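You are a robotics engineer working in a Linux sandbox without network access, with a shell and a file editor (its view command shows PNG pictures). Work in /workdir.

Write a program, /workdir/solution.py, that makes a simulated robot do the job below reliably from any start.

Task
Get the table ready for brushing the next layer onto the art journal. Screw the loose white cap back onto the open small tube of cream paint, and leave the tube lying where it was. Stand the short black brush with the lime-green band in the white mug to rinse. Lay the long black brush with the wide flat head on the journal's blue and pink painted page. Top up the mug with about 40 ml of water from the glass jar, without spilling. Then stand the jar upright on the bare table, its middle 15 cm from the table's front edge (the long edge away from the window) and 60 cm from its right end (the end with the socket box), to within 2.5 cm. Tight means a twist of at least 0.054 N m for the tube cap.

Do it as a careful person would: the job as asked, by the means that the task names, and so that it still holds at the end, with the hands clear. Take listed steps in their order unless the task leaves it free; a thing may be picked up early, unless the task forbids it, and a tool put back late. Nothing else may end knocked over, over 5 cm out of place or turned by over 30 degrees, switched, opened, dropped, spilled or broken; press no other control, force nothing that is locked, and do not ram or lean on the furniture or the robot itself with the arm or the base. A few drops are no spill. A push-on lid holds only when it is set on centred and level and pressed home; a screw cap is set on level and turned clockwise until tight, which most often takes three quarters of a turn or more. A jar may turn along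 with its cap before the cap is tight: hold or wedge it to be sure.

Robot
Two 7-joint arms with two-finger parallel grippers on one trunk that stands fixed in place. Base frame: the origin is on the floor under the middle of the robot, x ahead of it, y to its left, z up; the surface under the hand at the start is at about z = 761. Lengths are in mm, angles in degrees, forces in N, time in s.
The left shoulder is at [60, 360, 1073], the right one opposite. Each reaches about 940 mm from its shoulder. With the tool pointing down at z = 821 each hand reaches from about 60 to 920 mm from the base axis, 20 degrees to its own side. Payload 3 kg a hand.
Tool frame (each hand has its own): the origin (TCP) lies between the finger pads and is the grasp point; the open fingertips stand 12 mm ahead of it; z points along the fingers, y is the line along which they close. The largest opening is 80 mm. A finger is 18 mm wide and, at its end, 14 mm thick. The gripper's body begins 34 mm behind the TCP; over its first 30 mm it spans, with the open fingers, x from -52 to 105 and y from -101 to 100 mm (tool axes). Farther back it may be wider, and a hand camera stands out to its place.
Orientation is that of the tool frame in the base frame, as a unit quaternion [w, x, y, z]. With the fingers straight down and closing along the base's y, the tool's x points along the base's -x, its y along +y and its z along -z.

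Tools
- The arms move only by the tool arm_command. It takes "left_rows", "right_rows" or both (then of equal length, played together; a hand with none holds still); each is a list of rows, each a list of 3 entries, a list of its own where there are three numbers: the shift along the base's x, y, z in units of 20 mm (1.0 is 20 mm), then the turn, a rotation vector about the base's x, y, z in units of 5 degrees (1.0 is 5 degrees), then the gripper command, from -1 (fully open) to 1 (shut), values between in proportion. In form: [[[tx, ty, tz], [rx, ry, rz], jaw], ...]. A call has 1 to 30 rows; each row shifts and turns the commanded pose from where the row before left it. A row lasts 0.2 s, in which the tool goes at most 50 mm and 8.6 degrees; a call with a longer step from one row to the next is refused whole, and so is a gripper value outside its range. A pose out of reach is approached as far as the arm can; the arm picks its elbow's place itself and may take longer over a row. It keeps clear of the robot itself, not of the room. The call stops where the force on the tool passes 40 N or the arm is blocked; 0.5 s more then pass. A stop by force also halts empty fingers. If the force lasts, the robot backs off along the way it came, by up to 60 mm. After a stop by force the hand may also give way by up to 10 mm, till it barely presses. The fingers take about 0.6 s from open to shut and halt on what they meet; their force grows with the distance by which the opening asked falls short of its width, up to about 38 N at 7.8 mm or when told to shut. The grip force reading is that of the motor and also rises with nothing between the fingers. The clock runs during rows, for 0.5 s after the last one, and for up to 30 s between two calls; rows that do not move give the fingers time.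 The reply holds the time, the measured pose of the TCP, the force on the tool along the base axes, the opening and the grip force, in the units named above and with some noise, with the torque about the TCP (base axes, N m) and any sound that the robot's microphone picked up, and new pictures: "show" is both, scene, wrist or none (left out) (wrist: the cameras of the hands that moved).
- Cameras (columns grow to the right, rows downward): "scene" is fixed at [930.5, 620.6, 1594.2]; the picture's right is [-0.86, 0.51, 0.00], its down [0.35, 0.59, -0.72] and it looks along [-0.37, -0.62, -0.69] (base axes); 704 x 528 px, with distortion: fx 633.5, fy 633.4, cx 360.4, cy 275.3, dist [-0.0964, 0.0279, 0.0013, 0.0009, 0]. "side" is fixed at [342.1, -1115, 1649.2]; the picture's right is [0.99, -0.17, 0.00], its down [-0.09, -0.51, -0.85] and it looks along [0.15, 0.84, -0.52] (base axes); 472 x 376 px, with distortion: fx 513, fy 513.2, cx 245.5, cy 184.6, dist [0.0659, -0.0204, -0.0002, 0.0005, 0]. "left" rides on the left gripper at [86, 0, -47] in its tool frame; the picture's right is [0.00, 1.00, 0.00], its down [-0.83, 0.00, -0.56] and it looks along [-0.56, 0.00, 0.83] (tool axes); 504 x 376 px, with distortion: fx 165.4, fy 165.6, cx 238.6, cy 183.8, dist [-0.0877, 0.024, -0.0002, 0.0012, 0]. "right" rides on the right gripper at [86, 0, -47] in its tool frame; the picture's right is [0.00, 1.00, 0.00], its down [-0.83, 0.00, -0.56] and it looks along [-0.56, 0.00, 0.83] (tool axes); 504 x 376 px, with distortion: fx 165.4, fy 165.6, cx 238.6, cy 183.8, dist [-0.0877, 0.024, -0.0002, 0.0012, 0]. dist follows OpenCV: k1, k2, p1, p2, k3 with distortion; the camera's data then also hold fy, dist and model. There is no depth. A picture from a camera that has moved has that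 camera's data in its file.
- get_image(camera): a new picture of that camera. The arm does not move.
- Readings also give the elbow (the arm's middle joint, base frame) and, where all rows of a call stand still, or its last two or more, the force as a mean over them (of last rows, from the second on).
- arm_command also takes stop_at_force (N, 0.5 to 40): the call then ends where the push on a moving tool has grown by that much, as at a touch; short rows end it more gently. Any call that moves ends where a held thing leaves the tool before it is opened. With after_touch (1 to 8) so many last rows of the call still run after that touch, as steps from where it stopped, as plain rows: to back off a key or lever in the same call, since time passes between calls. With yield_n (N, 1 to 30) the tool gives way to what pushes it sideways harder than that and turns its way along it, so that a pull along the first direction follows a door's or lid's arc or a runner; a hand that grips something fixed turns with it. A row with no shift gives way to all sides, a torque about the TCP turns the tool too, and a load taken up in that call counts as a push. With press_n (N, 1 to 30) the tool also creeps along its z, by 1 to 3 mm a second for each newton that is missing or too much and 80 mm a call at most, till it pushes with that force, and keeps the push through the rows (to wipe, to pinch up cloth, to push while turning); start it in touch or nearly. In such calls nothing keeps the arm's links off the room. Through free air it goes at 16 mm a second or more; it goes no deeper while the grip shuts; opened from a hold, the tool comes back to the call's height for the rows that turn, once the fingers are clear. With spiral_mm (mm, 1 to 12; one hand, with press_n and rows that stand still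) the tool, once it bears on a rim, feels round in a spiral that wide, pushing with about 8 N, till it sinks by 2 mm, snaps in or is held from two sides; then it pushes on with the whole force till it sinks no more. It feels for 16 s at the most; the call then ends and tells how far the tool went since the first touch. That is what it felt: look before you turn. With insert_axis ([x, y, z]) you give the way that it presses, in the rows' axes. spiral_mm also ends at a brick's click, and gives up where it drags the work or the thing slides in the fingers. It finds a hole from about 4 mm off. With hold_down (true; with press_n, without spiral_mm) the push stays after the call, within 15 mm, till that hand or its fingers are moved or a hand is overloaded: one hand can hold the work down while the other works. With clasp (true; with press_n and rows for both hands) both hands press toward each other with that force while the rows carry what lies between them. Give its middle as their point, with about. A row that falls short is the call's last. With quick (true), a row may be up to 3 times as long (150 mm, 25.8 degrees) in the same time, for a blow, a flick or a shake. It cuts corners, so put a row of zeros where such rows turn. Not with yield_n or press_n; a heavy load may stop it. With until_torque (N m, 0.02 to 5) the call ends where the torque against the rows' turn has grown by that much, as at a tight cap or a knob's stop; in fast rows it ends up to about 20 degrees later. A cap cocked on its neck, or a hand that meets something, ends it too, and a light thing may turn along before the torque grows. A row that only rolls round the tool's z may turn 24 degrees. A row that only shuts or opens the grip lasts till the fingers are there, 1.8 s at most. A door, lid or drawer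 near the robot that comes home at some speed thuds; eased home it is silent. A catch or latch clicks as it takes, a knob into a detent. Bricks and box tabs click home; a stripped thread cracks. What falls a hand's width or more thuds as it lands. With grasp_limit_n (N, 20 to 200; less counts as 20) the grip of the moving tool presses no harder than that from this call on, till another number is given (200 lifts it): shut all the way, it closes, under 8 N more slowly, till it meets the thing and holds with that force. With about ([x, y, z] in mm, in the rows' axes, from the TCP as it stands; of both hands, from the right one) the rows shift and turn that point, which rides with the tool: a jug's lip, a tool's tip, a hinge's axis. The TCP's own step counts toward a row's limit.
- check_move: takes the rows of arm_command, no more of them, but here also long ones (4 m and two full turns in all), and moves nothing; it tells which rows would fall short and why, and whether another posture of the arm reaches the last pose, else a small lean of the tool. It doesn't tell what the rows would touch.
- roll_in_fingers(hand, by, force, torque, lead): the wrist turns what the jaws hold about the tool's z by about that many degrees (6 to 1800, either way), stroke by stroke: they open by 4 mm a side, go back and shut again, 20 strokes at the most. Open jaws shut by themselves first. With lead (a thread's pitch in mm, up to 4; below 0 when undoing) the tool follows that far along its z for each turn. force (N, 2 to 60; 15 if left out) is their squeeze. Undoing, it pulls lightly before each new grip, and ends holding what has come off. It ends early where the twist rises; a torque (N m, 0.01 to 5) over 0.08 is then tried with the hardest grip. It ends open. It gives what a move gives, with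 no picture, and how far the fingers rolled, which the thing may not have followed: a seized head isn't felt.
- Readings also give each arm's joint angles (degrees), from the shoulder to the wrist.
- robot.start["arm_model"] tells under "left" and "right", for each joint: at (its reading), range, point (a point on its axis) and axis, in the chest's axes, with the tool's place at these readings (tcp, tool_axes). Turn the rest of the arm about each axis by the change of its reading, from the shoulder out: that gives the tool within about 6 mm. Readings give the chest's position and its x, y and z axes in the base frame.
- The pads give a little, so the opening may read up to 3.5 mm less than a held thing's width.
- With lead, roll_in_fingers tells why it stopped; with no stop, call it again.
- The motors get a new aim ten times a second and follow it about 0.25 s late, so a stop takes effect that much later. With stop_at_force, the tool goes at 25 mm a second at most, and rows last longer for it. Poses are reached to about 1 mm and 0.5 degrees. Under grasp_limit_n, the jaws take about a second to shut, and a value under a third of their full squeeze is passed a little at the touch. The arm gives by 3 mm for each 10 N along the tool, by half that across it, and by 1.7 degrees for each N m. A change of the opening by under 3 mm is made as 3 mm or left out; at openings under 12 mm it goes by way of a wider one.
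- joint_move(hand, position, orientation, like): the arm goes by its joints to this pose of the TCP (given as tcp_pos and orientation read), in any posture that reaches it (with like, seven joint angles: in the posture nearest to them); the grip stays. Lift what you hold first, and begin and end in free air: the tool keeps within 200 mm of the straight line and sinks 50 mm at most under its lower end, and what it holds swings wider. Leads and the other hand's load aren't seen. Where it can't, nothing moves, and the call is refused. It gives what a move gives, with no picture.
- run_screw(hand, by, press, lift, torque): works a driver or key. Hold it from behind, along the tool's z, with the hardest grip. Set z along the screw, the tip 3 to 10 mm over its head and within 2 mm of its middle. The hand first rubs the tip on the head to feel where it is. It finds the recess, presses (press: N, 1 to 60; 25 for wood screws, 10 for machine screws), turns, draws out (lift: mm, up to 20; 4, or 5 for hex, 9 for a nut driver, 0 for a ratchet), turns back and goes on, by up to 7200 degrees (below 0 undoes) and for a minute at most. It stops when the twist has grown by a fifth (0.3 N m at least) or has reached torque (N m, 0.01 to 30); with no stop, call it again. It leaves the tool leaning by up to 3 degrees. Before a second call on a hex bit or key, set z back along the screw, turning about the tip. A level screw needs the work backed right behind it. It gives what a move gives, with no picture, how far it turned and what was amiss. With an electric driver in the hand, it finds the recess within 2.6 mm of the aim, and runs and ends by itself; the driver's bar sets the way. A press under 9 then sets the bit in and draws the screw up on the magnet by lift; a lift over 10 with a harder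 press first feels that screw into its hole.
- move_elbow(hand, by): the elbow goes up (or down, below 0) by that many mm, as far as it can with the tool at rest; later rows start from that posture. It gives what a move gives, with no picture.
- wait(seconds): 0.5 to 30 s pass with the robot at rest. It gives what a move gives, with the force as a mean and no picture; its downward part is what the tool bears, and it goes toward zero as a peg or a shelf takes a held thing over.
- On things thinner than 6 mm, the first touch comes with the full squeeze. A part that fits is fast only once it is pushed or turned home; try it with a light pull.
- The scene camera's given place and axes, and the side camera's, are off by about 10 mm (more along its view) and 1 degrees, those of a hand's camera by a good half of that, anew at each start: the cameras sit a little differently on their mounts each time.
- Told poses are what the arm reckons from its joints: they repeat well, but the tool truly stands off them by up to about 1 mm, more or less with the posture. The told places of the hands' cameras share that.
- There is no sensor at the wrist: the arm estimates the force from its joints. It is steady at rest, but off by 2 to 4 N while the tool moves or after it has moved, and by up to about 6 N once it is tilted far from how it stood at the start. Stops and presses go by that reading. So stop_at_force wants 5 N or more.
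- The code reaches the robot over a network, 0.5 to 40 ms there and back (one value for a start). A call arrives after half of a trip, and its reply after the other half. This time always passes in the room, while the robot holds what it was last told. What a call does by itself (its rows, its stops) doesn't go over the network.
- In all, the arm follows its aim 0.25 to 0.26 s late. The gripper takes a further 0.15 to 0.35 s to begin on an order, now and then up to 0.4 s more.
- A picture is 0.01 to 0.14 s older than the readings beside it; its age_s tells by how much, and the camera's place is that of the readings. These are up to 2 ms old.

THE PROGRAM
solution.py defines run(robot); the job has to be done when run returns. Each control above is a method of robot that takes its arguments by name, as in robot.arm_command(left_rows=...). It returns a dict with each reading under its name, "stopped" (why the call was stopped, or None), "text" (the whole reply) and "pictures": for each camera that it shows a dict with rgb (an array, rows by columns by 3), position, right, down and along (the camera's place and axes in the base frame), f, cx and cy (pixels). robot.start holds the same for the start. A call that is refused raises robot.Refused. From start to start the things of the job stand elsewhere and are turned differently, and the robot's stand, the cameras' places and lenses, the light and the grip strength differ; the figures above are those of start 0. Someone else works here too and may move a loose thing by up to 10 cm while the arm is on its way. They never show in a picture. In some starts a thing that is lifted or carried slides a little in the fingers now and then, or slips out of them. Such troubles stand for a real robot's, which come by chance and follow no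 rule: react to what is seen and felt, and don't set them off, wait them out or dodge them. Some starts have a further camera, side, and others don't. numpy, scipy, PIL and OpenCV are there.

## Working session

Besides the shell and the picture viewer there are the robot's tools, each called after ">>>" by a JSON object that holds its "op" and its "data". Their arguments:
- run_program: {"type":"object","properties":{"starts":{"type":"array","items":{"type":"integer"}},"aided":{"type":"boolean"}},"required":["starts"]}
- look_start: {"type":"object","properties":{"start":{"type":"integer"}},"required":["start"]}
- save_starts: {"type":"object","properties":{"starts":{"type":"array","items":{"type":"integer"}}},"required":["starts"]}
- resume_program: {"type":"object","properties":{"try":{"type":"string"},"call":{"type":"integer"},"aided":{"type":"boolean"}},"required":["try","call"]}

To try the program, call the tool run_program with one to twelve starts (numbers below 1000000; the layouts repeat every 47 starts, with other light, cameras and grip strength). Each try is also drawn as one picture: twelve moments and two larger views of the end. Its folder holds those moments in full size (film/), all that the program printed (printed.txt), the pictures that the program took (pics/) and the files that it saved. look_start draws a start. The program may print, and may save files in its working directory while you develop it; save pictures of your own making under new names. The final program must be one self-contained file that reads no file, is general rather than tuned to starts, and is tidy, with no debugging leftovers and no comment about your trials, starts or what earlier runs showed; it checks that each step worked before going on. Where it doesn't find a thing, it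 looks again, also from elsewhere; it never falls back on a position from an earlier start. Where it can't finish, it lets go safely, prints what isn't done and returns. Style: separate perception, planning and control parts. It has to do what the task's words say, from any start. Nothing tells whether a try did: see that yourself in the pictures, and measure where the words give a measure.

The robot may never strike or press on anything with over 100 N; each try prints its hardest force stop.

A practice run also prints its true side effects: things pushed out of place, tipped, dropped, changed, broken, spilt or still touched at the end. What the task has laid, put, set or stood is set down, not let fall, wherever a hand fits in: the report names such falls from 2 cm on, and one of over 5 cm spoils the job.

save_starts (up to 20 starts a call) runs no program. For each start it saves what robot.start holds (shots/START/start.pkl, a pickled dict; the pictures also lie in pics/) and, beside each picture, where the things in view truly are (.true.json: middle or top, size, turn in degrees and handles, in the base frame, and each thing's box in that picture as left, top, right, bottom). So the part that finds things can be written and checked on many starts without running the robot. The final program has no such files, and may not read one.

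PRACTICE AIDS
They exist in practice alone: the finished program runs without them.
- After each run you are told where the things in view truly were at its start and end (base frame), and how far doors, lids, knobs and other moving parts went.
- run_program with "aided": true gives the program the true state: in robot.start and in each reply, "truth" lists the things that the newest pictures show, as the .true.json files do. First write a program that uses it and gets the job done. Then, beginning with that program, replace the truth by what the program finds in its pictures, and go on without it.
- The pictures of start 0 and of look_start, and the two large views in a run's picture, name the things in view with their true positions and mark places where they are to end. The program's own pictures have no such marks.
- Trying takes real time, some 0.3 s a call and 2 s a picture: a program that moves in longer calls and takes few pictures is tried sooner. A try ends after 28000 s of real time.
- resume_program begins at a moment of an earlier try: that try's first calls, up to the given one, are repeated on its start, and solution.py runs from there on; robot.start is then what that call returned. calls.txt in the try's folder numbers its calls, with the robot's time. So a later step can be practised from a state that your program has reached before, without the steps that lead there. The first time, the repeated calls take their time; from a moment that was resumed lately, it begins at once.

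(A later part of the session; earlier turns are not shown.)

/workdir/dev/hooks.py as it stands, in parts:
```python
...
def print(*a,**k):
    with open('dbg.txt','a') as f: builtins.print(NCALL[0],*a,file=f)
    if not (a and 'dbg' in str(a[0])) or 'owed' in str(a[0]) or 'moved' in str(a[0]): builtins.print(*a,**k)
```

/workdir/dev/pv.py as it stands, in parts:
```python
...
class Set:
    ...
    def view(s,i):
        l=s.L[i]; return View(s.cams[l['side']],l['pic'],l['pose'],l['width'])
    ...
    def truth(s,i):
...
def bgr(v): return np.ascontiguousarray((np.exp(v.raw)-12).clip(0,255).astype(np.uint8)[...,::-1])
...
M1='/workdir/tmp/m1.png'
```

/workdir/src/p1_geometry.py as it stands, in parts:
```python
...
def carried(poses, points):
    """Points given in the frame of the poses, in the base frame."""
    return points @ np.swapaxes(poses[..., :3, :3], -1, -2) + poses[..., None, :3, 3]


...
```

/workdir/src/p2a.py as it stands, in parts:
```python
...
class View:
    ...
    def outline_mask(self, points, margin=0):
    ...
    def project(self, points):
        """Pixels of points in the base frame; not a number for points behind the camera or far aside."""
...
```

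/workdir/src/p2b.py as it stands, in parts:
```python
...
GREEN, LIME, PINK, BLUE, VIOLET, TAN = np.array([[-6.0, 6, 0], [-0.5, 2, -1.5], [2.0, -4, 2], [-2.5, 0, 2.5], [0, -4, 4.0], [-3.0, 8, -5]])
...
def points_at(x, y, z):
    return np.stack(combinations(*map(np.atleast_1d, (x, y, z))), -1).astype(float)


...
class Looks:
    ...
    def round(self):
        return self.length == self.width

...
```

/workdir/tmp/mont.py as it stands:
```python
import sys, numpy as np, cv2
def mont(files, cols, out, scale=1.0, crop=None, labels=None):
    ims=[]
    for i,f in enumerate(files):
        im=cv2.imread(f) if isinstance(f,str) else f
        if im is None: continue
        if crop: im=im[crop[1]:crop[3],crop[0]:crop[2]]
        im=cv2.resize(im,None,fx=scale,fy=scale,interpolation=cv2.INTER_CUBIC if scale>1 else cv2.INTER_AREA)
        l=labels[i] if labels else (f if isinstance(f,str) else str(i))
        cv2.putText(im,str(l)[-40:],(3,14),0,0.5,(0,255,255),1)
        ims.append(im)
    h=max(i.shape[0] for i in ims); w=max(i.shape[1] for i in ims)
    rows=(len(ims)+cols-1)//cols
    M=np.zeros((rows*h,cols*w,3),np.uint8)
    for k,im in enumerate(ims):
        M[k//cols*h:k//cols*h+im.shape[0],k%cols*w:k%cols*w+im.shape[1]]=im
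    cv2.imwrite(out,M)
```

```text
truly, parts that move: clip lever turns from -31 (shut) to 30 (open) degrees: -1.5 at the start, -31 to -1.5 on the way, -31 at the end; heat tool switch slides from 0 (shut) to 12 (open) mm: 0 at the start, 0 to 0 on the way, 0 at the end; painted page turns from 0 (shut) to 180 (open) degrees: -0 at the start, -0 to -0 on the way, -0 at the end; cream paint dab slides from 0 (shut) to 1 (open) mm: -0 at the start, -0 to -0 on the way, -0 at the end; lime-banded brush bristles turns from -45 (shut) to 45 (open) degrees: 0.1 at the start, -0.7 to 0.4 on the way, 0.4 at the end; peach paint dab slides from 0 (shut) to 1 (open) mm: -0 at the start, -0 to -0 on the way, -0 at the end; pink paint dab slides from 0 (shut) to 1 (open) mm: -0 at the start, -0 to -0 on the way, -0 at the end; red paint dab slides from 0 (shut) to 1 (open) mm: -0 at the start, -0 to -0 on the way, -0 at the end
  STOP 92 roll_in_fingers the twist at the wrist rose to the torque asked for
trouble: the short brush has swung in the fingers
trouble: the short brush has swung in the fingers
trouble: the short brush has swung in the fingers
trouble: the short brush has swung in the fingers
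trouble: the short brush has swung in the fingers
trouble: the short brush has swung in the fingers
trouble: the short brush has swung in the fingers
trouble: the short brush has swung in the fingers
trouble: the short brush has swung in the fingers
trouble: the short brush has swung in the fingers
trouble: the short brush has swung in the fingers
  SOUND 966 heard: thud
  STOP 966 arm_command stopped in row 7 (right hand): the held thing left the tool; the commanded pose is now the measured one
trouble: the short brush slipped out of the fingers
  MOVED lime-banded brush [967.0, -158.0, 859.0] -92.0 -> [976.0, -139.0, 843.0] -100.0 call 1042 hands [-617.  688.  252.] [-6. 11. 58.]
  dbg owed 40.0 235.9 0.0
  dbg owed -2.4 193.4 0.0
all done
cpu 330

start 32: the program ran to its end; ended at 966 s after 534 calls; force stops 0; side effects: none; picture: runs/033_start32/film.png
truly, at the start (base frame, mm): small cream paint tube middle [430.0, 180.0, 772.0], turned -90.0 degrees; lime-banded brush middle [638.0, 29.0, 766.0], turned 1.0 degrees; rinsing mug middle [833.0, 5.0, 810.0], turned -100.0 degrees; wide flat brush middle [714.0, -220.0, 767.0], turned -10.0 degrees; art journal middle [667.0, 122.0, 766.0], turned -89.0 degrees; water jar middle [912.0, -210.0, 825.0], turned -139.0 degrees; table front top [345.0, 100.0, 760.0], turned -90.0 degrees; heat tool switch middle [736.0, -371.0, 816.0], slid to 0.0 (shut 0.0, open 12.0); heat tool middle [742.0, -371.0, 786.0], turned 2.0 degrees; pink paint dab middle [636.0, -71.0, 765.0], slid to -0.0 (shut 0.0, open 1.0); peach paint dab middle [615.0, -68.0, 765.0], slid to -0.0 (shut 0.0, open 1.0); red paint dab middle [663.0, -71.0, 765.0], slid to -0.0 (shut 0.0, open 1.0); cream paint dab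 middle [589.0, -62.0, 765.0], slid to -0.0 (shut 0.0, open 1.0); paint palette middle [659.0, -56.0, 762.0], turned -92.0 degrees; clip lever middle [670.0, 201.0, 777.0], turned to -1.5 degrees (shut -31.0, open 30.0); wide flat brush bristles middle [827.0, -240.0, 766.0], turned to 0.1 degrees (shut -45.0, open 45.0)
truly, at the end (base frame, mm): small cream paint tube middle [431.0, 179.0, 772.0], turned -90.0 degrees; lime-banded brush middle [835.0, 18.0, 843.0], turned -155.0 degrees; rinsing mug middle [833.0, 5.0, 810.0], turned -100.0 degrees; wide flat brush middle [663.0, 114.0, 777.0], turned 36.0 degrees; art journal middle [666.0, 124.0, 766.0], turned -88.0 degrees; water jar middle [377.0, -152.0, 824.0], turned -173.0 degrees; table front top [345.0, 100.0, 760.0], turned -90.0 degrees; white canvas board middle [562.0, 630.0, 761.0], turned -87.0 degrees; ribbon offcut middle [573.0, 371.0, 762.0], its own corners [[555.0, 388.0, 762.0], [579.0, 349.0, 762.0], [591.0, 355.0, 762.0], [568.0, 393.0, 762.0]], 100% lying open
truly, parts that move: heat tool switch slides from 0 (shut) to 12 (open) mm: 0 at the start, 0 to 0 on the way, 0 at the end; pink paint dab slides from 0 (shut) to 1 (open) mm: -0 at the start, -0 to -0 on the way, -0 at the end; peach paint dab slides from 0 (shut) to 1 (open) mm: -0 at the start, -0 to -0 on the way, -0 at the end; red paint dab slides from 0 (shut) to 1 (open) mm: -0 at the start, -0 to -0 on the way, -0 at the end; cream paint dab slides from 0 (shut) to 1 (open) mm: -0 at the start, -0 to -0 on the way, -0 at the end; clip lever turns from -31 (shut) to 30 (open) degrees: -1.5 at the start, -31 to -1.2 on the way, -31 at the end; wide flat brush bristles turns from -45 (shut) to 45 (open) degrees: 0.1 at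 the start, -2.4 to 0.1 on the way, 0.1 at the end; painted page turns from 0 (shut) to 180 (open) degrees: -0 at the start, -0 to -0 on the way, -0 at the end
  SOUND 76 heard: thud
  STOP 76 arm_command stopped in row 8 (left hand): the held thing left the tool; the commanded pose is now the measured one
trouble: the tube slipped out of the fingers
  SOUND 160 heard: thud
  STOP 160 arm_command stopped in row 8 (left hand): the held thing left the tool; the commanded pose is now the measured one
trouble: the tube slipped out of the fingers
  STOP 260 roll_in_fingers the twist at the wrist rose to the torque asked for
  dbg owed 40.0 212.1 0.0
trouble: the jar slid in the fingers
trouble: the jar had to be stood down on the way
  dbg owed 41.7 213.8 0.0
  dbg owed 7.8 179.9 0.7
all done
cpu 145

start 33: the program ran to its end; ended at 720 s after 405 calls; force stops 0; side effects: none; picture: runs/033_start33/film.png
truly, at the start (base frame, mm): small cream paint tube middle [480.0, 130.0, 772.0], turned -90.0 degrees; lime-banded brush middle [688.0, -21.0, 766.0], turned 1.0 degrees; rinsing mug middle [883.0, -45.0, 810.0], turned -100.0 degrees; wide flat brush middle [830.0, -264.0, 767.0], turned -150.0 degrees; art journal middle [717.0, 72.0, 766.0], turned -89.0 degrees; water jar middle [867.0, -140.0, 825.0], turned -112.0 degrees; table front top [395.0, 50.0, 760.0], turned -90.0 degrees; pink grid ruler middle [574.0, 179.0, 762.0], turned -91.0 degrees; ribbon offcut middle [623.0, 321.0, 762.0], its own corners [[605.0, 338.0, 762.0], [628.0, 300.0, 762.0], [641.0, 305.0, 762.0], [618.0, 343.0, 762.0]], 100% lying open; clip lever middle [720.0, 151.0, 777.0], turned to -1.5 degrees (shut -31.0, open 30.0); cream paint dab middle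 [639.0, -112.0, 765.0], slid to -0.0 (shut 0.0, open 1.0); bulldog clip middle [719.0, 160.0, 769.0], turned -89.0 degrees; tube cap middle [450.0, -10.0, 769.0], turned -90.0 degrees; large pink paint tube middle [732.0, 237.0, 774.0], turned -82.0 degrees; peach paint dab middle [665.0, -118.0, 765.0], slid to -0.0 (shut 0.0, open 1.0); large peach paint tube middle [736.0, 290.0, 774.0], turned -90.0 degrees
truly, at the end (base frame, mm): small cream paint tube middle [481.0, 128.0, 772.0], turned -90.0 degrees; lime-banded brush middle [870.0, -20.0, 843.0], turned -93.0 degrees; rinsing mug middle [883.0, -45.0, 810.0], turned -100.0 degrees; wide flat brush middle [709.0, 64.0, 777.0], turned 30.0 degrees; art journal middle [717.0, 72.0, 766.0], turned -89.0 degrees; water jar middle [421.0, -199.0, 824.0], turned -42.0 degrees; table front top [395.0, 50.0, 760.0], turned -90.0 degrees; white canvas board middle [612.0, 580.0, 761.0], turned -87.0 degrees
truly, parts that move: clip lever turns from -31 (shut) to 30 (open) degrees: -1.5 at the start, -31 to -1.4 on the way, -31 at the end; cream paint dab slides from 0 (shut) to 1 (open) mm: -0 at the start, -0 to -0 on the way, -0 at the end; peach paint dab slides from 0 (shut) to 1 (open) mm: -0 at the start, -0 to -0 on the way, -0 at the end; painted page turns from 0 (shut) to 180 (open) degrees: -0 at the start, -0 to -0 on the way, -0 at the end; lime-banded brush bristles turns from -45 (shut) to 45 (open) degrees: 0.1 at the start, -3.7 to 0.1 on the way, -0.4 at the end; pink paint dab slides from 0 (shut) to 1 (open) mm: -0 at the start, -0 to -0 on the way, -0 at the end; red paint dab slides from 0 (shut) to 1 (open) mm: -0 at the start, -0 to -0 on the way, -0 at the end; wide flat brush bristles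 turns from -45 (shut) to 45 (open) degrees: 0.1 at the start, -1.2 to 0.1 on the way, 0.1 at the end
  STOP 61 arm_command stopped in row 8 (right hand): the held thing left the tool; the commanded pose is now the measured one
trouble: the cap slipped out of the fingers
  STOP 155 roll_in_fingers the twist at the wrist rose to the torque asked for
  SOUND 160 heard: thud
  STOP 160 arm_command stopped in row 22 (left hand): the held thing left the tool; the commanded pose is now the measured one
trouble: the tube slipped out of the fingers
  MOVED lime-banded brush [867.0, -13.0, 854.0] -87.0 -> [870.0, -20.0, 843.0] -93.0 call 264 hands [-517.  543.  257.] [-4. 18. 57.]
  dbg owed 40.0 185.0 0.0
  dbg owed -7.5 137.4 0.0
all done
cpu 84

start 53: the program ran to its end; ended at 513 s after 277 calls; force stops 0; side effects: none; picture: runs/033_start53/film.png
truly, at the start (base frame, mm): small cream paint tube middle [480.0, 80.0, 772.0], turned -90.0 degrees; lime-banded brush middle [688.0, -71.0, 766.0], turned 1.0 degrees; rinsing mug middle [883.0, -95.0, 810.0], turned -100.0 degrees; wide flat brush middle [916.0, -289.0, 767.0], turned -173.0 degrees; art journal middle [717.0, 22.0, 766.0], turned -89.0 degrees; water jar middle [673.0, -259.0, 825.0], turned -121.0 degrees; table front top [395.0, 0.0, 760.0], turned -90.0 degrees; ribbon offcut middle [623.0, 271.0, 762.0], its own corners [[605.0, 288.0, 762.0], [628.0, 250.0, 762.0], [641.0, 255.0, 762.0], [618.0, 293.0, 762.0]], 100% lying open; large pink paint tube middle [732.0, 187.0, 774.0], turned -82.0 degrees; large peach paint tube middle [736.0, 240.0, 774.0], turned -90.0 degrees; pink grid ruler middle [574.0, 129.0, 762.0], turned -91.0 degrees; clip lever middle [720.0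, 101.0, 777.0], turned to -1.5 degrees (shut -31.0, open 30.0); bulldog clip middle [719.0, 110.0, 769.0], turned -89.0 degrees; tube cap middle [793.0, 158.0, 779.0], turned 100.0 degrees; nozzle cap middle [824.0, 201.0, 783.0], turned -82.0 degrees; nozzle cap middle [830.0, 240.0, 783.0], turned -90.0 degrees
truly, at the end (base frame, mm): small cream paint tube middle [480.0, 77.0, 772.0], turned -91.0 degrees; lime-banded brush middle [885.0, -81.0, 843.0], turned -156.0 degrees; rinsing mug middle [883.0, -95.0, 810.0], turned -100.0 degrees; wide flat brush middle [723.0, 28.0, 777.0], turned -151.0 degrees; art journal middle [716.0, 24.0, 766.0], turned -89.0 degrees; water jar middle [421.0, -246.0, 824.0], turned -128.0 degrees; table front top [395.0, 0.0, 760.0], turned -90.0 degrees; white canvas board middle [612.0, 530.0, 761.0], turned -87.0 degrees
truly, parts that move: clip lever turns from -31 (shut) to 30 (open) degrees: -1.5 at the start, -31 to -1.2 on the way, -1.5 at the end; painted page turns from 0 (shut) to 180 (open) degrees: -0 at the start, -0 to -0 on the way, -0 at the end; cream paint dab slides from 0 (shut) to 1 (open) mm: -0 at the start, -0 to -0 on the way, -0 at the end; peach paint dab slides from 0 (shut) to 1 (open) mm: -0 at the start, -0 to -0 on the way, -0 at the end; pink paint dab slides from 0 (shut) to 1 (open) mm: -0 at the start, -0 to -0 on the way, -0 at the end; red paint dab slides from 0 (shut) to 1 (open) mm: -0 at the start, -0 to -0 on the way, -0 at the end; heat tool switch slides from 0 (shut) to 12 (open) mm: 0 at the start, 0 to 0 on the way, 0 at the end; wide flat brush bristles turns from -45 (shut) to 45 (open) degrees: 0.1 at the start, -1.3 to 0.1 on the way, 0.1 at the end
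  STOP 92 roll_in_fingers the twist at the wrist rose to the torque asked for
  dbg owed 40.0 195.1 0.0
  dbg owed -0.7 154.4 0.0
all done
cpu 74

start 54: the program ran to its end; ended at 489 s after 277 calls; force stops 0; side effects: none; picture: runs/033_start54/film.png
truly, at the start (base frame, mm): small cream paint tube middle [480.0, 180.0, 772.0], turned -90.0 degrees; lime-banded brush middle [688.0, 29.0, 766.0], turned 1.0 degrees; rinsing mug middle [893.0, -15.0, 810.0], turned 92.0 degrees; wide flat brush middle [899.0, -199.0, 767.0], turned 180.0 degrees; art journal middle [717.0, 122.0, 766.0], turned -89.0 degrees; water jar middle [943.0, -128.0, 825.0], turned -158.0 degrees; table front top [395.0, 100.0, 760.0], turned -90.0 degrees; pink grid ruler middle [574.0, 229.0, 762.0], turned -91.0 degrees; ribbon offcut middle [623.0, 371.0, 762.0], its own corners [[605.0, 388.0, 762.0], [629.0, 349.0, 762.0], [641.0, 354.0, 762.0], [618.0, 393.0, 762.0]], 100% lying open; large pink paint tube middle [732.0, 287.0, 774.0], turned -82.0 degrees; clip lever middle [720.0, 201.0, 777.0], turned to -1.5 degrees (shut -31.0, open 30.0); large peach paint tube middle [736.0, 340.0, 774.0], turned -90.0 degrees; bulldog clip middle [719.0, 210.0, 769.0], turned -89.0 degrees; tube cap middle [793.0, 258.0, 779.0], turned 100.0 degrees; nozzle cap middle [824.0, 300.0, 783.0], turned -82.0 degrees; painted page middle [717.0, 122.0, 771.0], turned to -0.0 degrees (shut 0.0, open 180.0)
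truly, at the end (base frame, mm): small cream paint tube middle [479.0, 178.0, 772.0], turned -90.0 degrees; lime-banded brush middle [907.0, 12.0, 848.0], turned -88.0 degrees; rinsing mug middle [893.0, -15.0, 810.0], turned 92.0 degrees; wide flat brush middle [723.0, 121.0, 777.0], turned -155.0 degrees; art journal middle [717.0, 122.0, 766.0], turned -89.0 degrees; water jar middle [419.0, -148.0, 824.0], turned -88.0 degrees; table front top [395.0, 100.0, 760.0], turned -90.0 degrees; white canvas board middle [612.0, 630.0, 761.0], turned -87.0 degrees
truly, parts that move: clip lever turns from -31 (shut) to 30 (open) degrees: -1.5 at the start, -31 to -1.2 on the way, -31 at the end; painted page turns from 0 (shut) to 180 (open) degrees: -0 at the start, -0 to -0 on the way, -0 at the end; cream paint dab slides from 0 (shut) to 1 (open) mm: -0 at the start, -0 to -0 on the way, -0 at the end; peach paint dab slides from 0 (shut) to 1 (open) mm: -0 at the start, -0 to -0 on the way, -0 at the end; pink paint dab slides from 0 (shut) to 1 (open) mm: -0 at the start, -0 to -0 on the way, -0 at the end; lime-banded brush bristles turns from -45 (shut) to 45 (open) degrees: 0.1 at the start, 0 to 0.3 on the way, 0.1 at the end; red paint dab slides from 0 (shut) to 1 (open) mm: -0 at the start, -0 to -0 on the way, -0 at the end; heat tool switch slides from 0 (shut) to 12 (open) mm: 0 at the start, 0 to 0 on the way, 0 at the end
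  STOP 92 roll_in_fingers the twist at the wrist rose to the torque asked for
  dbg owed 40.0 229.1 0.0
  dbg owed -2.4 186.7 0.0
all done
cpu 48

start 55: the program ran to its end; ended at 632 s after 340 calls; force stops 0; side effects: none; picture: runs/033_start55/film.png
truly, at the start (base frame, mm): small cream paint tube middle [430.0, 130.0, 772.0], turned -90.0 degrees; lime-banded brush middle [709.0, -34.0, 766.0], turned 2.0 degrees; rinsing mug middle [894.0, -96.0, 810.0], turned 19.0 degrees; wide flat brush middle [615.0, -257.0, 767.0], turned -21.0 degrees; art journal middle [667.0, 72.0, 766.0], turned -89.0 degrees; water jar middle [772.0, -284.0, 825.0], turned 96.0 degrees; table front top [345.0, 50.0, 760.0], turned -90.0 degrees; clip lever middle [670.0, 151.0, 777.0], turned to -1.5 degrees (shut -31.0, open 30.0); bulldog clip middle [669.0, 160.0, 769.0], turned -89.0 degrees; large pink paint tube middle [682.0, 237.0, 774.0], turned -82.0 degrees; tube cap middle [743.0, 208.0, 779.0], turned 100.0 degrees; pink grid ruler middle [524.0, 179.0, 762.0], turned -91.0 degrees; large peach paint tube middle [686.0, 290.0, 774.0], turned -90.0 degrees; painted page middle [667.0, 72.0, 771.0], turned to -0.0 degrees (shut 0.0, open 180.0); nozzle cap middle [774.0, 250.0, 783.0], turned -82.0 degrees; cream paint dab middle [589.0, -112.0, 765.0], slid to -0.0 (shut 0.0, open 1.0)
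truly, at the end (base frame, mm): small cream paint tube middle [431.0, 128.0, 772.0], turned -90.0 degrees; lime-banded brush middle [911.0, -95.0, 843.0], turned -120.0 degrees; rinsing mug middle [894.0, -96.0, 810.0], turned 19.0 degrees; wide flat brush middle [681.0, 67.0, 777.0], turned -160.0 degrees; art journal middle [667.0, 72.0, 766.0], turned -89.0 degrees; water jar middle [373.0, -199.0, 824.0], turned 50.0 degrees; table front top [345.0, 50.0, 760.0], turned -90.0 degrees; white canvas board middle [562.0, 580.0, 761.0], turned -87.0 degrees
truly, parts that move: clip lever turns from -31 (shut) to 30 (open) degrees: -1.5 at the start, -31 to -1.2 on the way, -31 at the end; painted page turns from 0 (shut) to 180 (open) degrees: -0 at the start, -0 to -0 on the way, -0 at the end; cream paint dab slides from 0 (shut) to 1 (open) mm: -0 at the start, -0 to -0 on the way, -0 at the end; lime-banded brush bristles turns from -45 (shut) to 45 (open) degrees: 0.1 at the start, -0.4 to 0.1 on the way, -0.4 at the end; peach paint dab slides from 0 (shut) to 1 (open) mm: -0 at the start, -0 to -0 on the way, -0 at the end; pink paint dab slides from 0 (shut) to 1 (open) mm: -0 at the start, -0 to -0 on the way, -0 at the end; red paint dab slides from 0 (shut) to 1 (open) mm: -0 at the start, -0 to -0 on the way, -0 at the end; wide flat brush bristles turns from -45 (shut) to 45 (open) degrees: -0.3 at the start, -1.3 to 0.1 on the way, 0.1 at the end
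  STOP 92 roll_in_fingers the twist at the wrist rose to the torque asked for
  STOP 124 arm_command stopped in row 4 (right hand): the held thing left the tool; the commanded pose is now the measured one
trouble: the short brush slipped out of the fingers
  dbg owed 40.0 176.5 0.0
  dbg owed -2.4 134.1 0.0
all done
cpu 94

start 56: the program ran to its end; ended at 954 s after 533 calls; force stops 0; side effects: none; picture: runs/033_start56/film.png
truly, at the start (base frame, mm): small cream paint tube middle [480.0, 130.0, 772.0], turned -90.0 degrees; lime-banded brush middle [706.0, -260.0, 766.0], turned 23.0 degrees; rinsing mug middle [883.0, -45.0, 810.0], turned -100.0 degrees; wide flat brush middle [647.0, -191.0, 767.0], turned 0.0 degrees; art journal middle [717.0, 72.0, 766.0], turned -89.0 degrees; water jar middle [940.0, -167.0, 825.0], turned 153.0 degrees; table front top [395.0, 50.0, 760.0], turned -90.0 degrees; ribbon offcut middle [623.0, 321.0, 762.0], its own corners [[605.0, 338.0, 762.0], [629.0, 299.0, 762.0], [641.0, 304.0, 762.0], [618.0, 343.0, 762.0]], 100% lying open; pink grid ruler middle [574.0, 179.0, 762.0], turned -91.0 degrees; large pink paint tube middle [732.0, 237.0, 774.0], turned -82.0 degrees; clip lever middle [720.0, 151.0, 777.0], turned to -1.5 degrees (shut -31.0, open 30.0); large peach paint tube middle [736.0, 290.0, 774.0], turned -90.0 degrees; bulldog clip middle [719.0, 160.0, 769.0], turned -89.0 degrees; tube cap middle [793.0, 208.0, 779.0], turned 100.0 degrees; nozzle cap middle [824.0, 250.0, 783.0], turned -82.0 degrees; nozzle cap middle [830.0, 290.0, 783.0], turned -90.0 degrees
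truly, at the end (base frame, mm): small cream paint tube middle [481.0, 130.0, 772.0], turned -91.0 degrees; lime-banded brush middle [862.0, -20.0, 843.0], turned -86.0 degrees; rinsing mug middle [883.0, -45.0, 810.0], turned -100.0 degrees; wide flat brush middle [707.0, 67.0, 777.0], turned 29.0 degrees; art journal middle [717.0, 72.0, 766.0], turned -89.0 degrees; water jar middle [422.0, -196.0, 824.0], turned -131.0 degrees; table front top [395.0, 50.0, 760.0], turned -90.0 degrees; white canvas board middle [612.0, 580.0, 761.0], turned -87.0 degrees
truly, parts that move: clip lever turns from -31 (shut) to 30 (open) degrees: -1.5 at the start, -31 to -1.5 on the way, -31 at the end; painted page turns from 0 (shut) to 180 (open) degrees: -0 at the start, -0 to -0 on the way, -0 at the end; cream paint dab slides from 0 (shut) to 1 (open) mm: -0 at the start, -0 to -0 on the way, -0 at the end; peach paint dab slides from 0 (shut) to 1 (open) mm: -0 at the start, -0 to -0 on the way, -0 at the end; pink paint dab slides from 0 (shut) to 1 (open) mm: -0 at the start, -0 to -0 on the way, -0 at the end; red paint dab slides from 0 (shut) to 1 (open) mm: -0 at the start, -0 to -0 on the way, -0 at the end; wide flat brush bristles turns from -45 (shut) to 45 (open) degrees: 0.1 at the start, 0.1 to 0.1 on the way, 0.1 at the end; heat tool switch slides from 0 (shut) to 12 (open) mm: 0 at the start, 0 to 0 on the way, 0 at the end
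  STOP 76 arm_command stopped in row 7 (left hand): the held thing left the tool; the commanded pose is now the measured one
trouble: the tube slipped out of the fingers
  STOP 176 roll_in_fingers the twist at the wrist rose to the torque asked for
trouble: the short brush has swung in the fingers
  dbg owed 40.0 193.4 0.0
trouble: the jar slid in the fingers
trouble: the jar had to be stood down on the way
  dbg owed 41.7 195.1 0.0
  dbg owed -4.1 149.3 0.0
all done
cpu 120

start 66: the program ran to its end; ended at 628 s after 341 calls; force stops 1, the hardest at 40 N; side effects: none; picture: runs/033_start66/film.png
truly, at the start (base frame, mm): small cream paint tube middle [430.0, 180.0, 772.0], turned -90.0 degrees; lime-banded brush middle [774.0, -193.0, 766.0], turned 108.0 degrees; rinsing mug middle [843.0, 35.0, 810.0], turned 0.0 degrees; wide flat brush middle [560.0, -164.0, 767.0], turned 22.0 degrees; art journal middle [667.0, 122.0, 766.0], turned -89.0 degrees; water jar middle [918.0, -114.0, 825.0], turned -7.0 degrees; table front top [345.0, 100.0, 760.0], turned -90.0 degrees; clip lever middle [670.0, 201.0, 777.0], turned to -1.5 degrees (shut -31.0, open 30.0); large pink paint tube middle [682.0, 287.0, 774.0], turned -82.0 degrees; tube cap middle [743.0, 258.0, 779.0], turned 100.0 degrees; bulldog clip middle [669.0, 210.0, 769.0], turned -89.0 degrees; large peach paint tube middle [686.0, 340.0, 774.0], turned -90.0 degrees; nozzle cap middle [774.0, 300.0, 783.0], turned -82.0 degrees; painted page middle [667.0, 122.0, 771.0], turned to -0.0 degrees (shut 0.0, open 180.0); nozzle cap middle [780.0, 340.0, 783.0], turned -90.0 degrees; small red paint tube middle [808.0, 270.0, 770.0], turned 100.0 degrees
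truly, at the end (base frame, mm): small cream paint tube middle [425.0, 178.0, 772.0], turned -90.0 degrees; lime-banded brush middle [832.0, 35.0, 843.0], turned -61.0 degrees; rinsing mug middle [843.0, 35.0, 810.0], turned 0.0 degrees; wide flat brush middle [676.0, 124.0, 777.0], turned -153.0 degrees; art journal middle [667.0, 122.0, 766.0], turned -89.0 degrees; water jar middle [371.0, -151.0, 824.0], turned 78.0 degrees; table front top [345.0, 100.0, 760.0], turned -90.0 degrees; white canvas board middle [562.0, 630.0, 761.0], turned -87.0 degrees; ribbon offcut middle [573.0, 371.0, 762.0], its own corners [[555.0, 388.0, 762.0], [579.0, 349.0, 762.0], [591.0, 355.0, 762.0], [568.0, 393.0, 762.0]], 100% lying open
truly, parts that move: clip lever turns from -31 (shut) to 30 (open) degrees: -1.5 at the start, -31 to -1.5 on the way, -31 at the end; painted page turns from 0 (shut) to 180 (open) degrees: -0 at the start, -0 to -0 on the way, -0 at the end; cream paint dab slides from 0 (shut) to 1 (open) mm: -0 at the start, -0 to -0 on the way, -0 at the end; peach paint dab slides from 0 (shut) to 1 (open) mm: -0 at the start, -0 to -0 on the way, -0 at the end; pink paint dab slides from 0 (shut) to 1 (open) mm: -0 at the start, -0 to -0 on the way, -0 at the end; wide flat brush bristles turns from -45 (shut) to 45 (open) degrees: 0.1 at the start, -1 to 0.1 on the way, 0.1 at the end; red paint dab slides from 0 (shut) to 1 (open) mm: -0 at the start, -0 to -0 on the way, -0 at the end; heat tool switch slides from 0 (shut) to 12 (open) mm: 0 at the start, 0 to 0 on the way, 0 at the end
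  STOP 92 roll_in_fingers the twist at the wrist rose to the torque asked for
  STOP 120 arm_command stopped in row 1 (right hand): the force on the tool passed its limit at 40 N (the readings are from after the stop); the commanded pose is now the measured one
  STOP 161 arm_command stopped in row 6 (left hand): the held thing left the tool; the commanded pose is now the measured one
trouble: the long brush slipped out of the fingers
  dbg owed 40.0 185.0 0.0
  dbg owed -2.4 142.5 0.0
all done
cpu 79

start 68: the program ran to its end; ended at 507 s after 277 calls; force stops 0; side effects: none; picture: runs/033_start68/film.png
truly, at the start (base frame, mm): small cream paint tube middle [430.0, 180.0, 772.0], turned -90.0 degrees; lime-banded brush middle [638.0, 29.0, 766.0], turned 1.0 degrees; rinsing mug middle [833.0, 5.0, 810.0], turned -100.0 degrees; wide flat brush middle [708.0, -253.0, 767.0], turned -2.0 degrees; art journal middle [667.0, 122.0, 766.0], turned -89.0 degrees; water jar middle [805.0, -147.0, 825.0], turned 10.0 degrees; table front top [345.0, 100.0, 760.0], turned -90.0 degrees; heat tool switch middle [736.0, -371.0, 816.0], slid to 0.0 (shut 0.0, open 12.0); large pink paint tube middle [682.0, 287.0, 774.0], turned -82.0 degrees; large peach paint tube middle [686.0, 340.0, 774.0], turned -90.0 degrees; clip lever middle [670.0, 201.0, 777.0], turned to -1.5 degrees (shut -31.0, open 30.0); tube cap middle [743.0, 258.0, 779.0], turned 100.0 degrees; ribbon offcut middle [573.0, 371.0, 762.0], its own corners [[555.0, 388.0, 762.0], [579.0, 349.0, 762.0], [591.0, 355.0, 762.0], [568.0, 393.0, 762.0]], 100% lying open; bulldog clip middle [669.0, 210.0, 769.0], turned -89.0 degrees; nozzle cap middle [774.0, 300.0, 783.0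], turned -82.0 degrees; pink grid ruler middle [524.0, 229.0, 762.0], turned -91.0 degrees
truly, at the end (base frame, mm): small cream paint tube middle [431.0, 179.0, 772.0], turned -91.0 degrees; lime-banded brush middle [835.0, 19.0, 843.0], turned -155.0 degrees; rinsing mug middle [833.0, 5.0, 810.0], turned -100.0 degrees; wide flat brush middle [678.0, 120.0, 777.0], turned -157.0 degrees; art journal middle [667.0, 122.0, 766.0], turned -89.0 degrees; water jar middle [373.0, -148.0, 824.0], turned 9.0 degrees; table front top [345.0, 100.0, 760.0], turned -90.0 degrees; white canvas board middle [562.0, 630.0, 761.0], turned -87.0 degrees; ribbon offcut middle [573.0, 371.0, 762.0], its own corners [[555.0, 388.0, 762.0], [579.0, 349.0, 762.0], [591.0, 355.0, 762.0], [568.0, 393.0, 762.0]], 100% lying open
truly, parts that move: heat tool switch slides from 0 (shut) to 12 (open) mm: 0 at the start, 0 to 0 on the way, 0 at the end; clip lever turns from -31 (shut) to 30 (open) degrees: -1.5 at the start, -31 to -1.4 on the way, -1.5 at the end; painted page turns from 0 (shut) to 180 (open) degrees: -0 at the start, -0 to -0 on the way, -0 at the end; cream paint dab slides from 0 (shut) to 1 (open) mm: -0 at the start, -0 to -0 on the way, -0 at the end; lime-banded brush bristles turns from -45 (shut) to 45 (open) degrees: 0.1 at the start, -10.3 to 0.1 on the way, -0.4 at the end; peach paint dab slides from 0 (shut) to 1 (open) mm: -0 at the start, -0 to -0 on the way, -0 at the end; pink paint dab slides from 0 (shut) to 1 (open) mm: -0 at the start, -0 to -0 on the way, -0 at the end; red paint dab slides from 0 (shut) to 1 (open) mm: -0 at the start, -0 to -0 on the way, -0 at the end
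  STOP 92 roll_in_fingers the twist at the wrist rose to the torque asked for
  dbg owed 40.0 237.6 0.0
  dbg owed -0.7 196.8 0.0
all done
cpu 73
```

```bash
cd /workdir && grep "dbg short\|trouble\|stand" runs/033_start31/dbg.txt | cut -c1-110 | head -12; grep "dbg short\|stand" runs/033_start31/dbg.txt | tail -3; cat > tmp/t60.py <<'E'
import sys; sys.path.insert(0,'/workdir/dev')
from pv import *
ims=[]
def first_row(view):
    window = view.outline_mask(carried(view.tool, points_at([-36, 36], [-4, 4], [-4, 16])))
    rows = np.nonzero(window & ((view.raw - view.camera.cast) @ LIME > 1.5))[0]
    return (np.percentile(rows, [10,50,90]).round(1) if len(rows) > 0 else np.nan),len(rows)
for r in sys.argv[1:]:
    S=Set(r)
    A=[i for i,l in enumerate(S.L) if l['where'][-1]=='fetch_brush' and 'stand_short_brush' in l['where'] and l['width']<15]
    B=[i for i,l in enumerate(S.L) if l['where'][-1]=='stand_short_brush' and l['width']<15]
    for b in B[:3]+B[3:][-1:]:
        a=max(x for x in A if x<b); o=[]
        for i in (a,a+1,b):
            v=S.view(i); t=S.truth(i)['lime-banded brush']; c=carried(np.linalg.inv(S.L[i]['pose']),np.array([t['centre']],float))[0]
            o.append(f"{c.round()} {first_row(v)}")
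            u=v.project(carried(v.tool,np.array([[0,0,8.]])))[0]
            k=3; M=np.array([[k,0,60-k*u[0]],[0,k,130-k*u[1]]]); ims.append(cv2.warpAffine(bgr(v),M,(120,330),flags=cv2.INTER_CUBIC))
        print(r,S.L[b]['call'],' | '.join(o))
ims=ims[:24]; ims+=[0*ims[0]]*(-len(ims)%12)
cv2.imwrite(M1,np.vstack([np.hstack(ims[i:i+12]) for i in range(0,len(ims),12)]))
E
python tmp/t60.py 33_31 33_56 33_28 33_29 33_30 33_32 33_33 33_53 33_54 33_55 33_66 33_68
```

```text
120   dbg short brush right [152.  12. 180.   0.   0.] w 5.0 rise 0.1
133 trouble: the short brush has swung in the fingers
203   dbg short brush right [152.  12. 180.   0.   0.] w 4.5 rise 0.0
216 trouble: the short brush has swung in the fingers
286   dbg short brush right [152.  12. 180.   0.   0.] w 5.0 rise 0.0
299 trouble: the short brush has swung in the fingers
369   dbg short brush right [152.  12. 180.   0.   0.] w 4.8 rise 0.1
382 trouble: the short brush has swung in the fingers
452   dbg short brush right [152.  12. 180.   0.   0.] w 5.0 rise 0.0
465 trouble: the short brush has swung in the fingers
535   dbg short brush right [152.  12. 180.   0.   0.] w 4.8 rise 0.0
548 trouble: the short brush has swung in the fingers
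950   dbg short brush right [152.  12. 180.   0.   0.] w 4.8 rise 0.1
1026   dbg short brush right [152.   0.   0.   0.   0.] w 5.6 rise -0.1
1041   dbg stand 90.0 17.0 -0.7 5.6
33_31 133 [57. -0. 21.] (array([272., 276., 280.]), 38) | [57.  0. 21.] (array([272.2, 277. , 280.8]), 33) | [57.  0. 21.] (nan, 0)
33_31 216 [56. -0. 20.] (array([271., 275., 279.]), 56) | [55. -1. 21.] (array([269.4, 275. , 279. ]), 45) | [55. -1. 21.] (nan, 0)
33_31 299 [56.  1. 22.] (array([271., 275., 279.]), 58) | [56.  0. 22.] (array([269.2, 275. , 279. ]), 43) | [56. -0. 22.] (array([276., 276., 276.]), 1)
33_31 1039 [-59.  -0.   9.] (array([237., 242., 248.]), 159) | [-59.  -0.   8.] (array([237., 244., 251.]), 185) | [-60.  -0.   8.] (array([237., 243., 251.]), 181)
33_56 217 [-57.  -0.   8.] (array([227., 231., 236.]), 93) | [-56.  -0.  17.] (array([232.5, 238. , 243. ]), 156) | [-56.  -0.  18.] (array([233. , 238. , 242.6]), 115)
33_56 301 [-55.  -0.  22.] (array([235., 239., 243.]), 115) | [-56.  -0.  21.] (array([235., 240., 245.]), 125) | [-55.   0.  22.] (array([235., 239., 244.]), 97)
33_28 136 [-58.  -0.  10.] (array([233., 238., 243.]), 141) | [-57.   0.   9.] (array([232., 240., 246.]), 211) | [-57.   1.  10.] (array([232., 239., 246.]), 194)
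33_29 133 [-56.  -0.   8.] (array([227., 232., 236.]), 87) | [-57.  -0.   7.] (array([226. , 233. , 238.8]), 163) | [-56.  -0.   9.] (array([227., 233., 239.]), 133)
33_30 221 [-56.  -0.   8.] (array([246., 250., 255.]), 145) | [-56.   0.   9.] (array([245. , 251.5, 258. ]), 206) | [-57.  -0.   9.] (array([244.2, 251. , 258. ]), 183)
33_32 303 [-58.  -0.   8.] (array([237., 241., 246.]), 122) | [-58.   0.  10.] (array([238. , 244. , 249.2]), 149) | [-58.   0.  10.] (array([238., 244., 249.]), 144)
33_33 261 [-57.  -0.  10.] (array([222., 227., 233.]), 135) | [-58.  -0.  15.] (array([224., 231., 237.]), 177) | [-58.  -1.  15.] (array([224., 230., 236.]), 154)
33_53 136 [-58.  -0.  10.] (array([224., 230., 236.]), 155) | [-59.  -0.  12.] (array([226., 233., 241.]), 202) | [-59.  -0.  12.] (array([226. , 233. , 240.1]), 180)
33_54 132 [-55.  -1.  19.] (array([240., 241., 244.]), 17) | [-53.  -0.  19.] (array([238., 243., 248.]), 133) | [-53.   1.  19.] (array([238., 242., 246.]), 92)
33_55 197 [-58.   0.  12.] (array([239., 244., 249.]), 129) | [-59.  -0.  11.] (array([238., 245., 252.]), 159) | [-59.   0.  12.] (array([238.6, 245. , 252. ]), 167)
33_66 134 [-57.  -1.   7.] (array([249., 255., 260.]), 168) | [-57.   0.   6.] (array([248., 255., 262.]), 222) | [-57.   0.   7.] (array([248., 255., 262.]), 207)
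33_68 135 [-58.  -0.  10.] (array([221. , 227. , 233.8]), 153) | [-59.  -0.  10.] (array([221., 229., 236.]), 181) | [-59.   1.  12.] (array([221., 228., 235.]), 165)
```

View /workdir/tmp/m1.png

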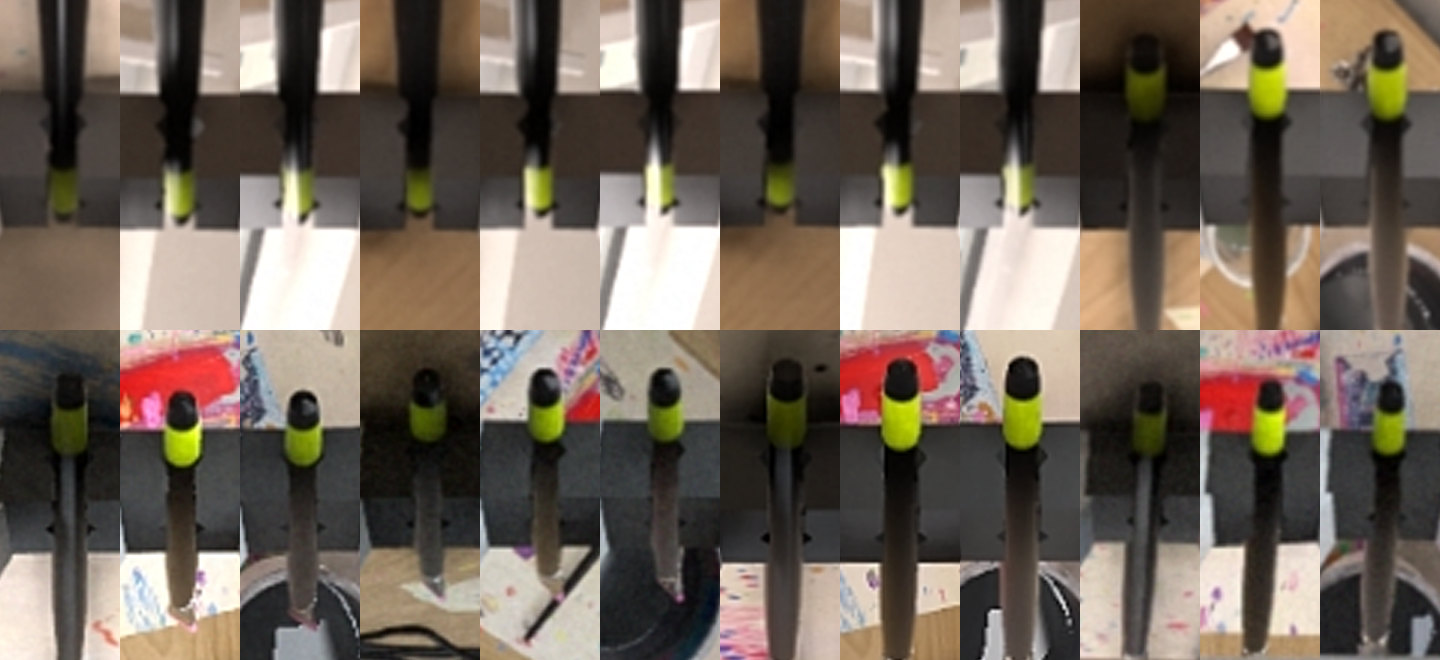

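```bash
cd /workdir; ls; wc -l src/*.py; grep -n "band_has_shifted" -r src; cat tmp/t60.py
```

```text
__pycache__
build.sh
dev
pics
runs
shots
solution.py
src
start0
tmp
   189 src/p1_geometry.py
   159 src/p2a.py
   264 src/p2b.py
    96 src/p2c.py
   149 src/p2d.py
   748 src/p3_planning.py
   597 src/p4_control.py
  2202 total
src/p2d.py:37:def band_has_shifted(before, after):
src/p4_control.py:458:        if band_has_shifted(hand.load.first_view, self.look(hand)):
import sys; sys.path.insert(0,'/workdir/dev')
from pv import *
ims=[]
def first_row(view):
    window = view.outline_mask(carried(view.tool, points_at([-36, 36], [-4, 4], [-4, 16])))
    rows = np.nonzero(window & ((view.raw - view.camera.cast) @ LIME > 1.5))[0]
    return (np.percentile(rows, [10,50,90]).round(1) if len(rows) > 0 else np.nan),len(rows)
for r in sys.argv[1:]:
    S=Set(r)
    A=[i for i,l in enumerate(S.L) if l['where'][-1]=='fetch_brush' and 'stand_short_brush' in l['where'] and l['width']<15]
    B=[i for i,l in enumerate(S.L) if l['where'][-1]=='stand_short_brush' and l['width']<15]
    for b in B[:3]+B[3:][-1:]:
        a=max(x for x in A if x<b); o=[]
        for i in (a,a+1,b):
            v=S.view(i); t=S.truth(i)['lime-banded brush']; c=carried(np.linalg.inv(S.L[i]['pose']),np.array([t['centre']],float))[0]
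            o.append(f"{c.round()} {first_row(v)}")
            u=v.project(carried(v.tool,np.array([[0,0,8.]])))[0]
            k=3; M=np.array([[k,0,60-k*u[0]],[0,k,130-k*u[1]]]); ims.append(cv2.warpAffine(bgr(v),M,(120,330),flags=cv2.INTER_CUBIC))
        print(r,S.L[b]['call'],' | '.join(o))
ims=ims[:24]; ims+=[0*ims[0]]*(-len(ims)%12)
cv2.imwrite(M1,np.vstack([np.hstack(ims[i:i+12]) for i in range(0,len(ims),12)]))
```

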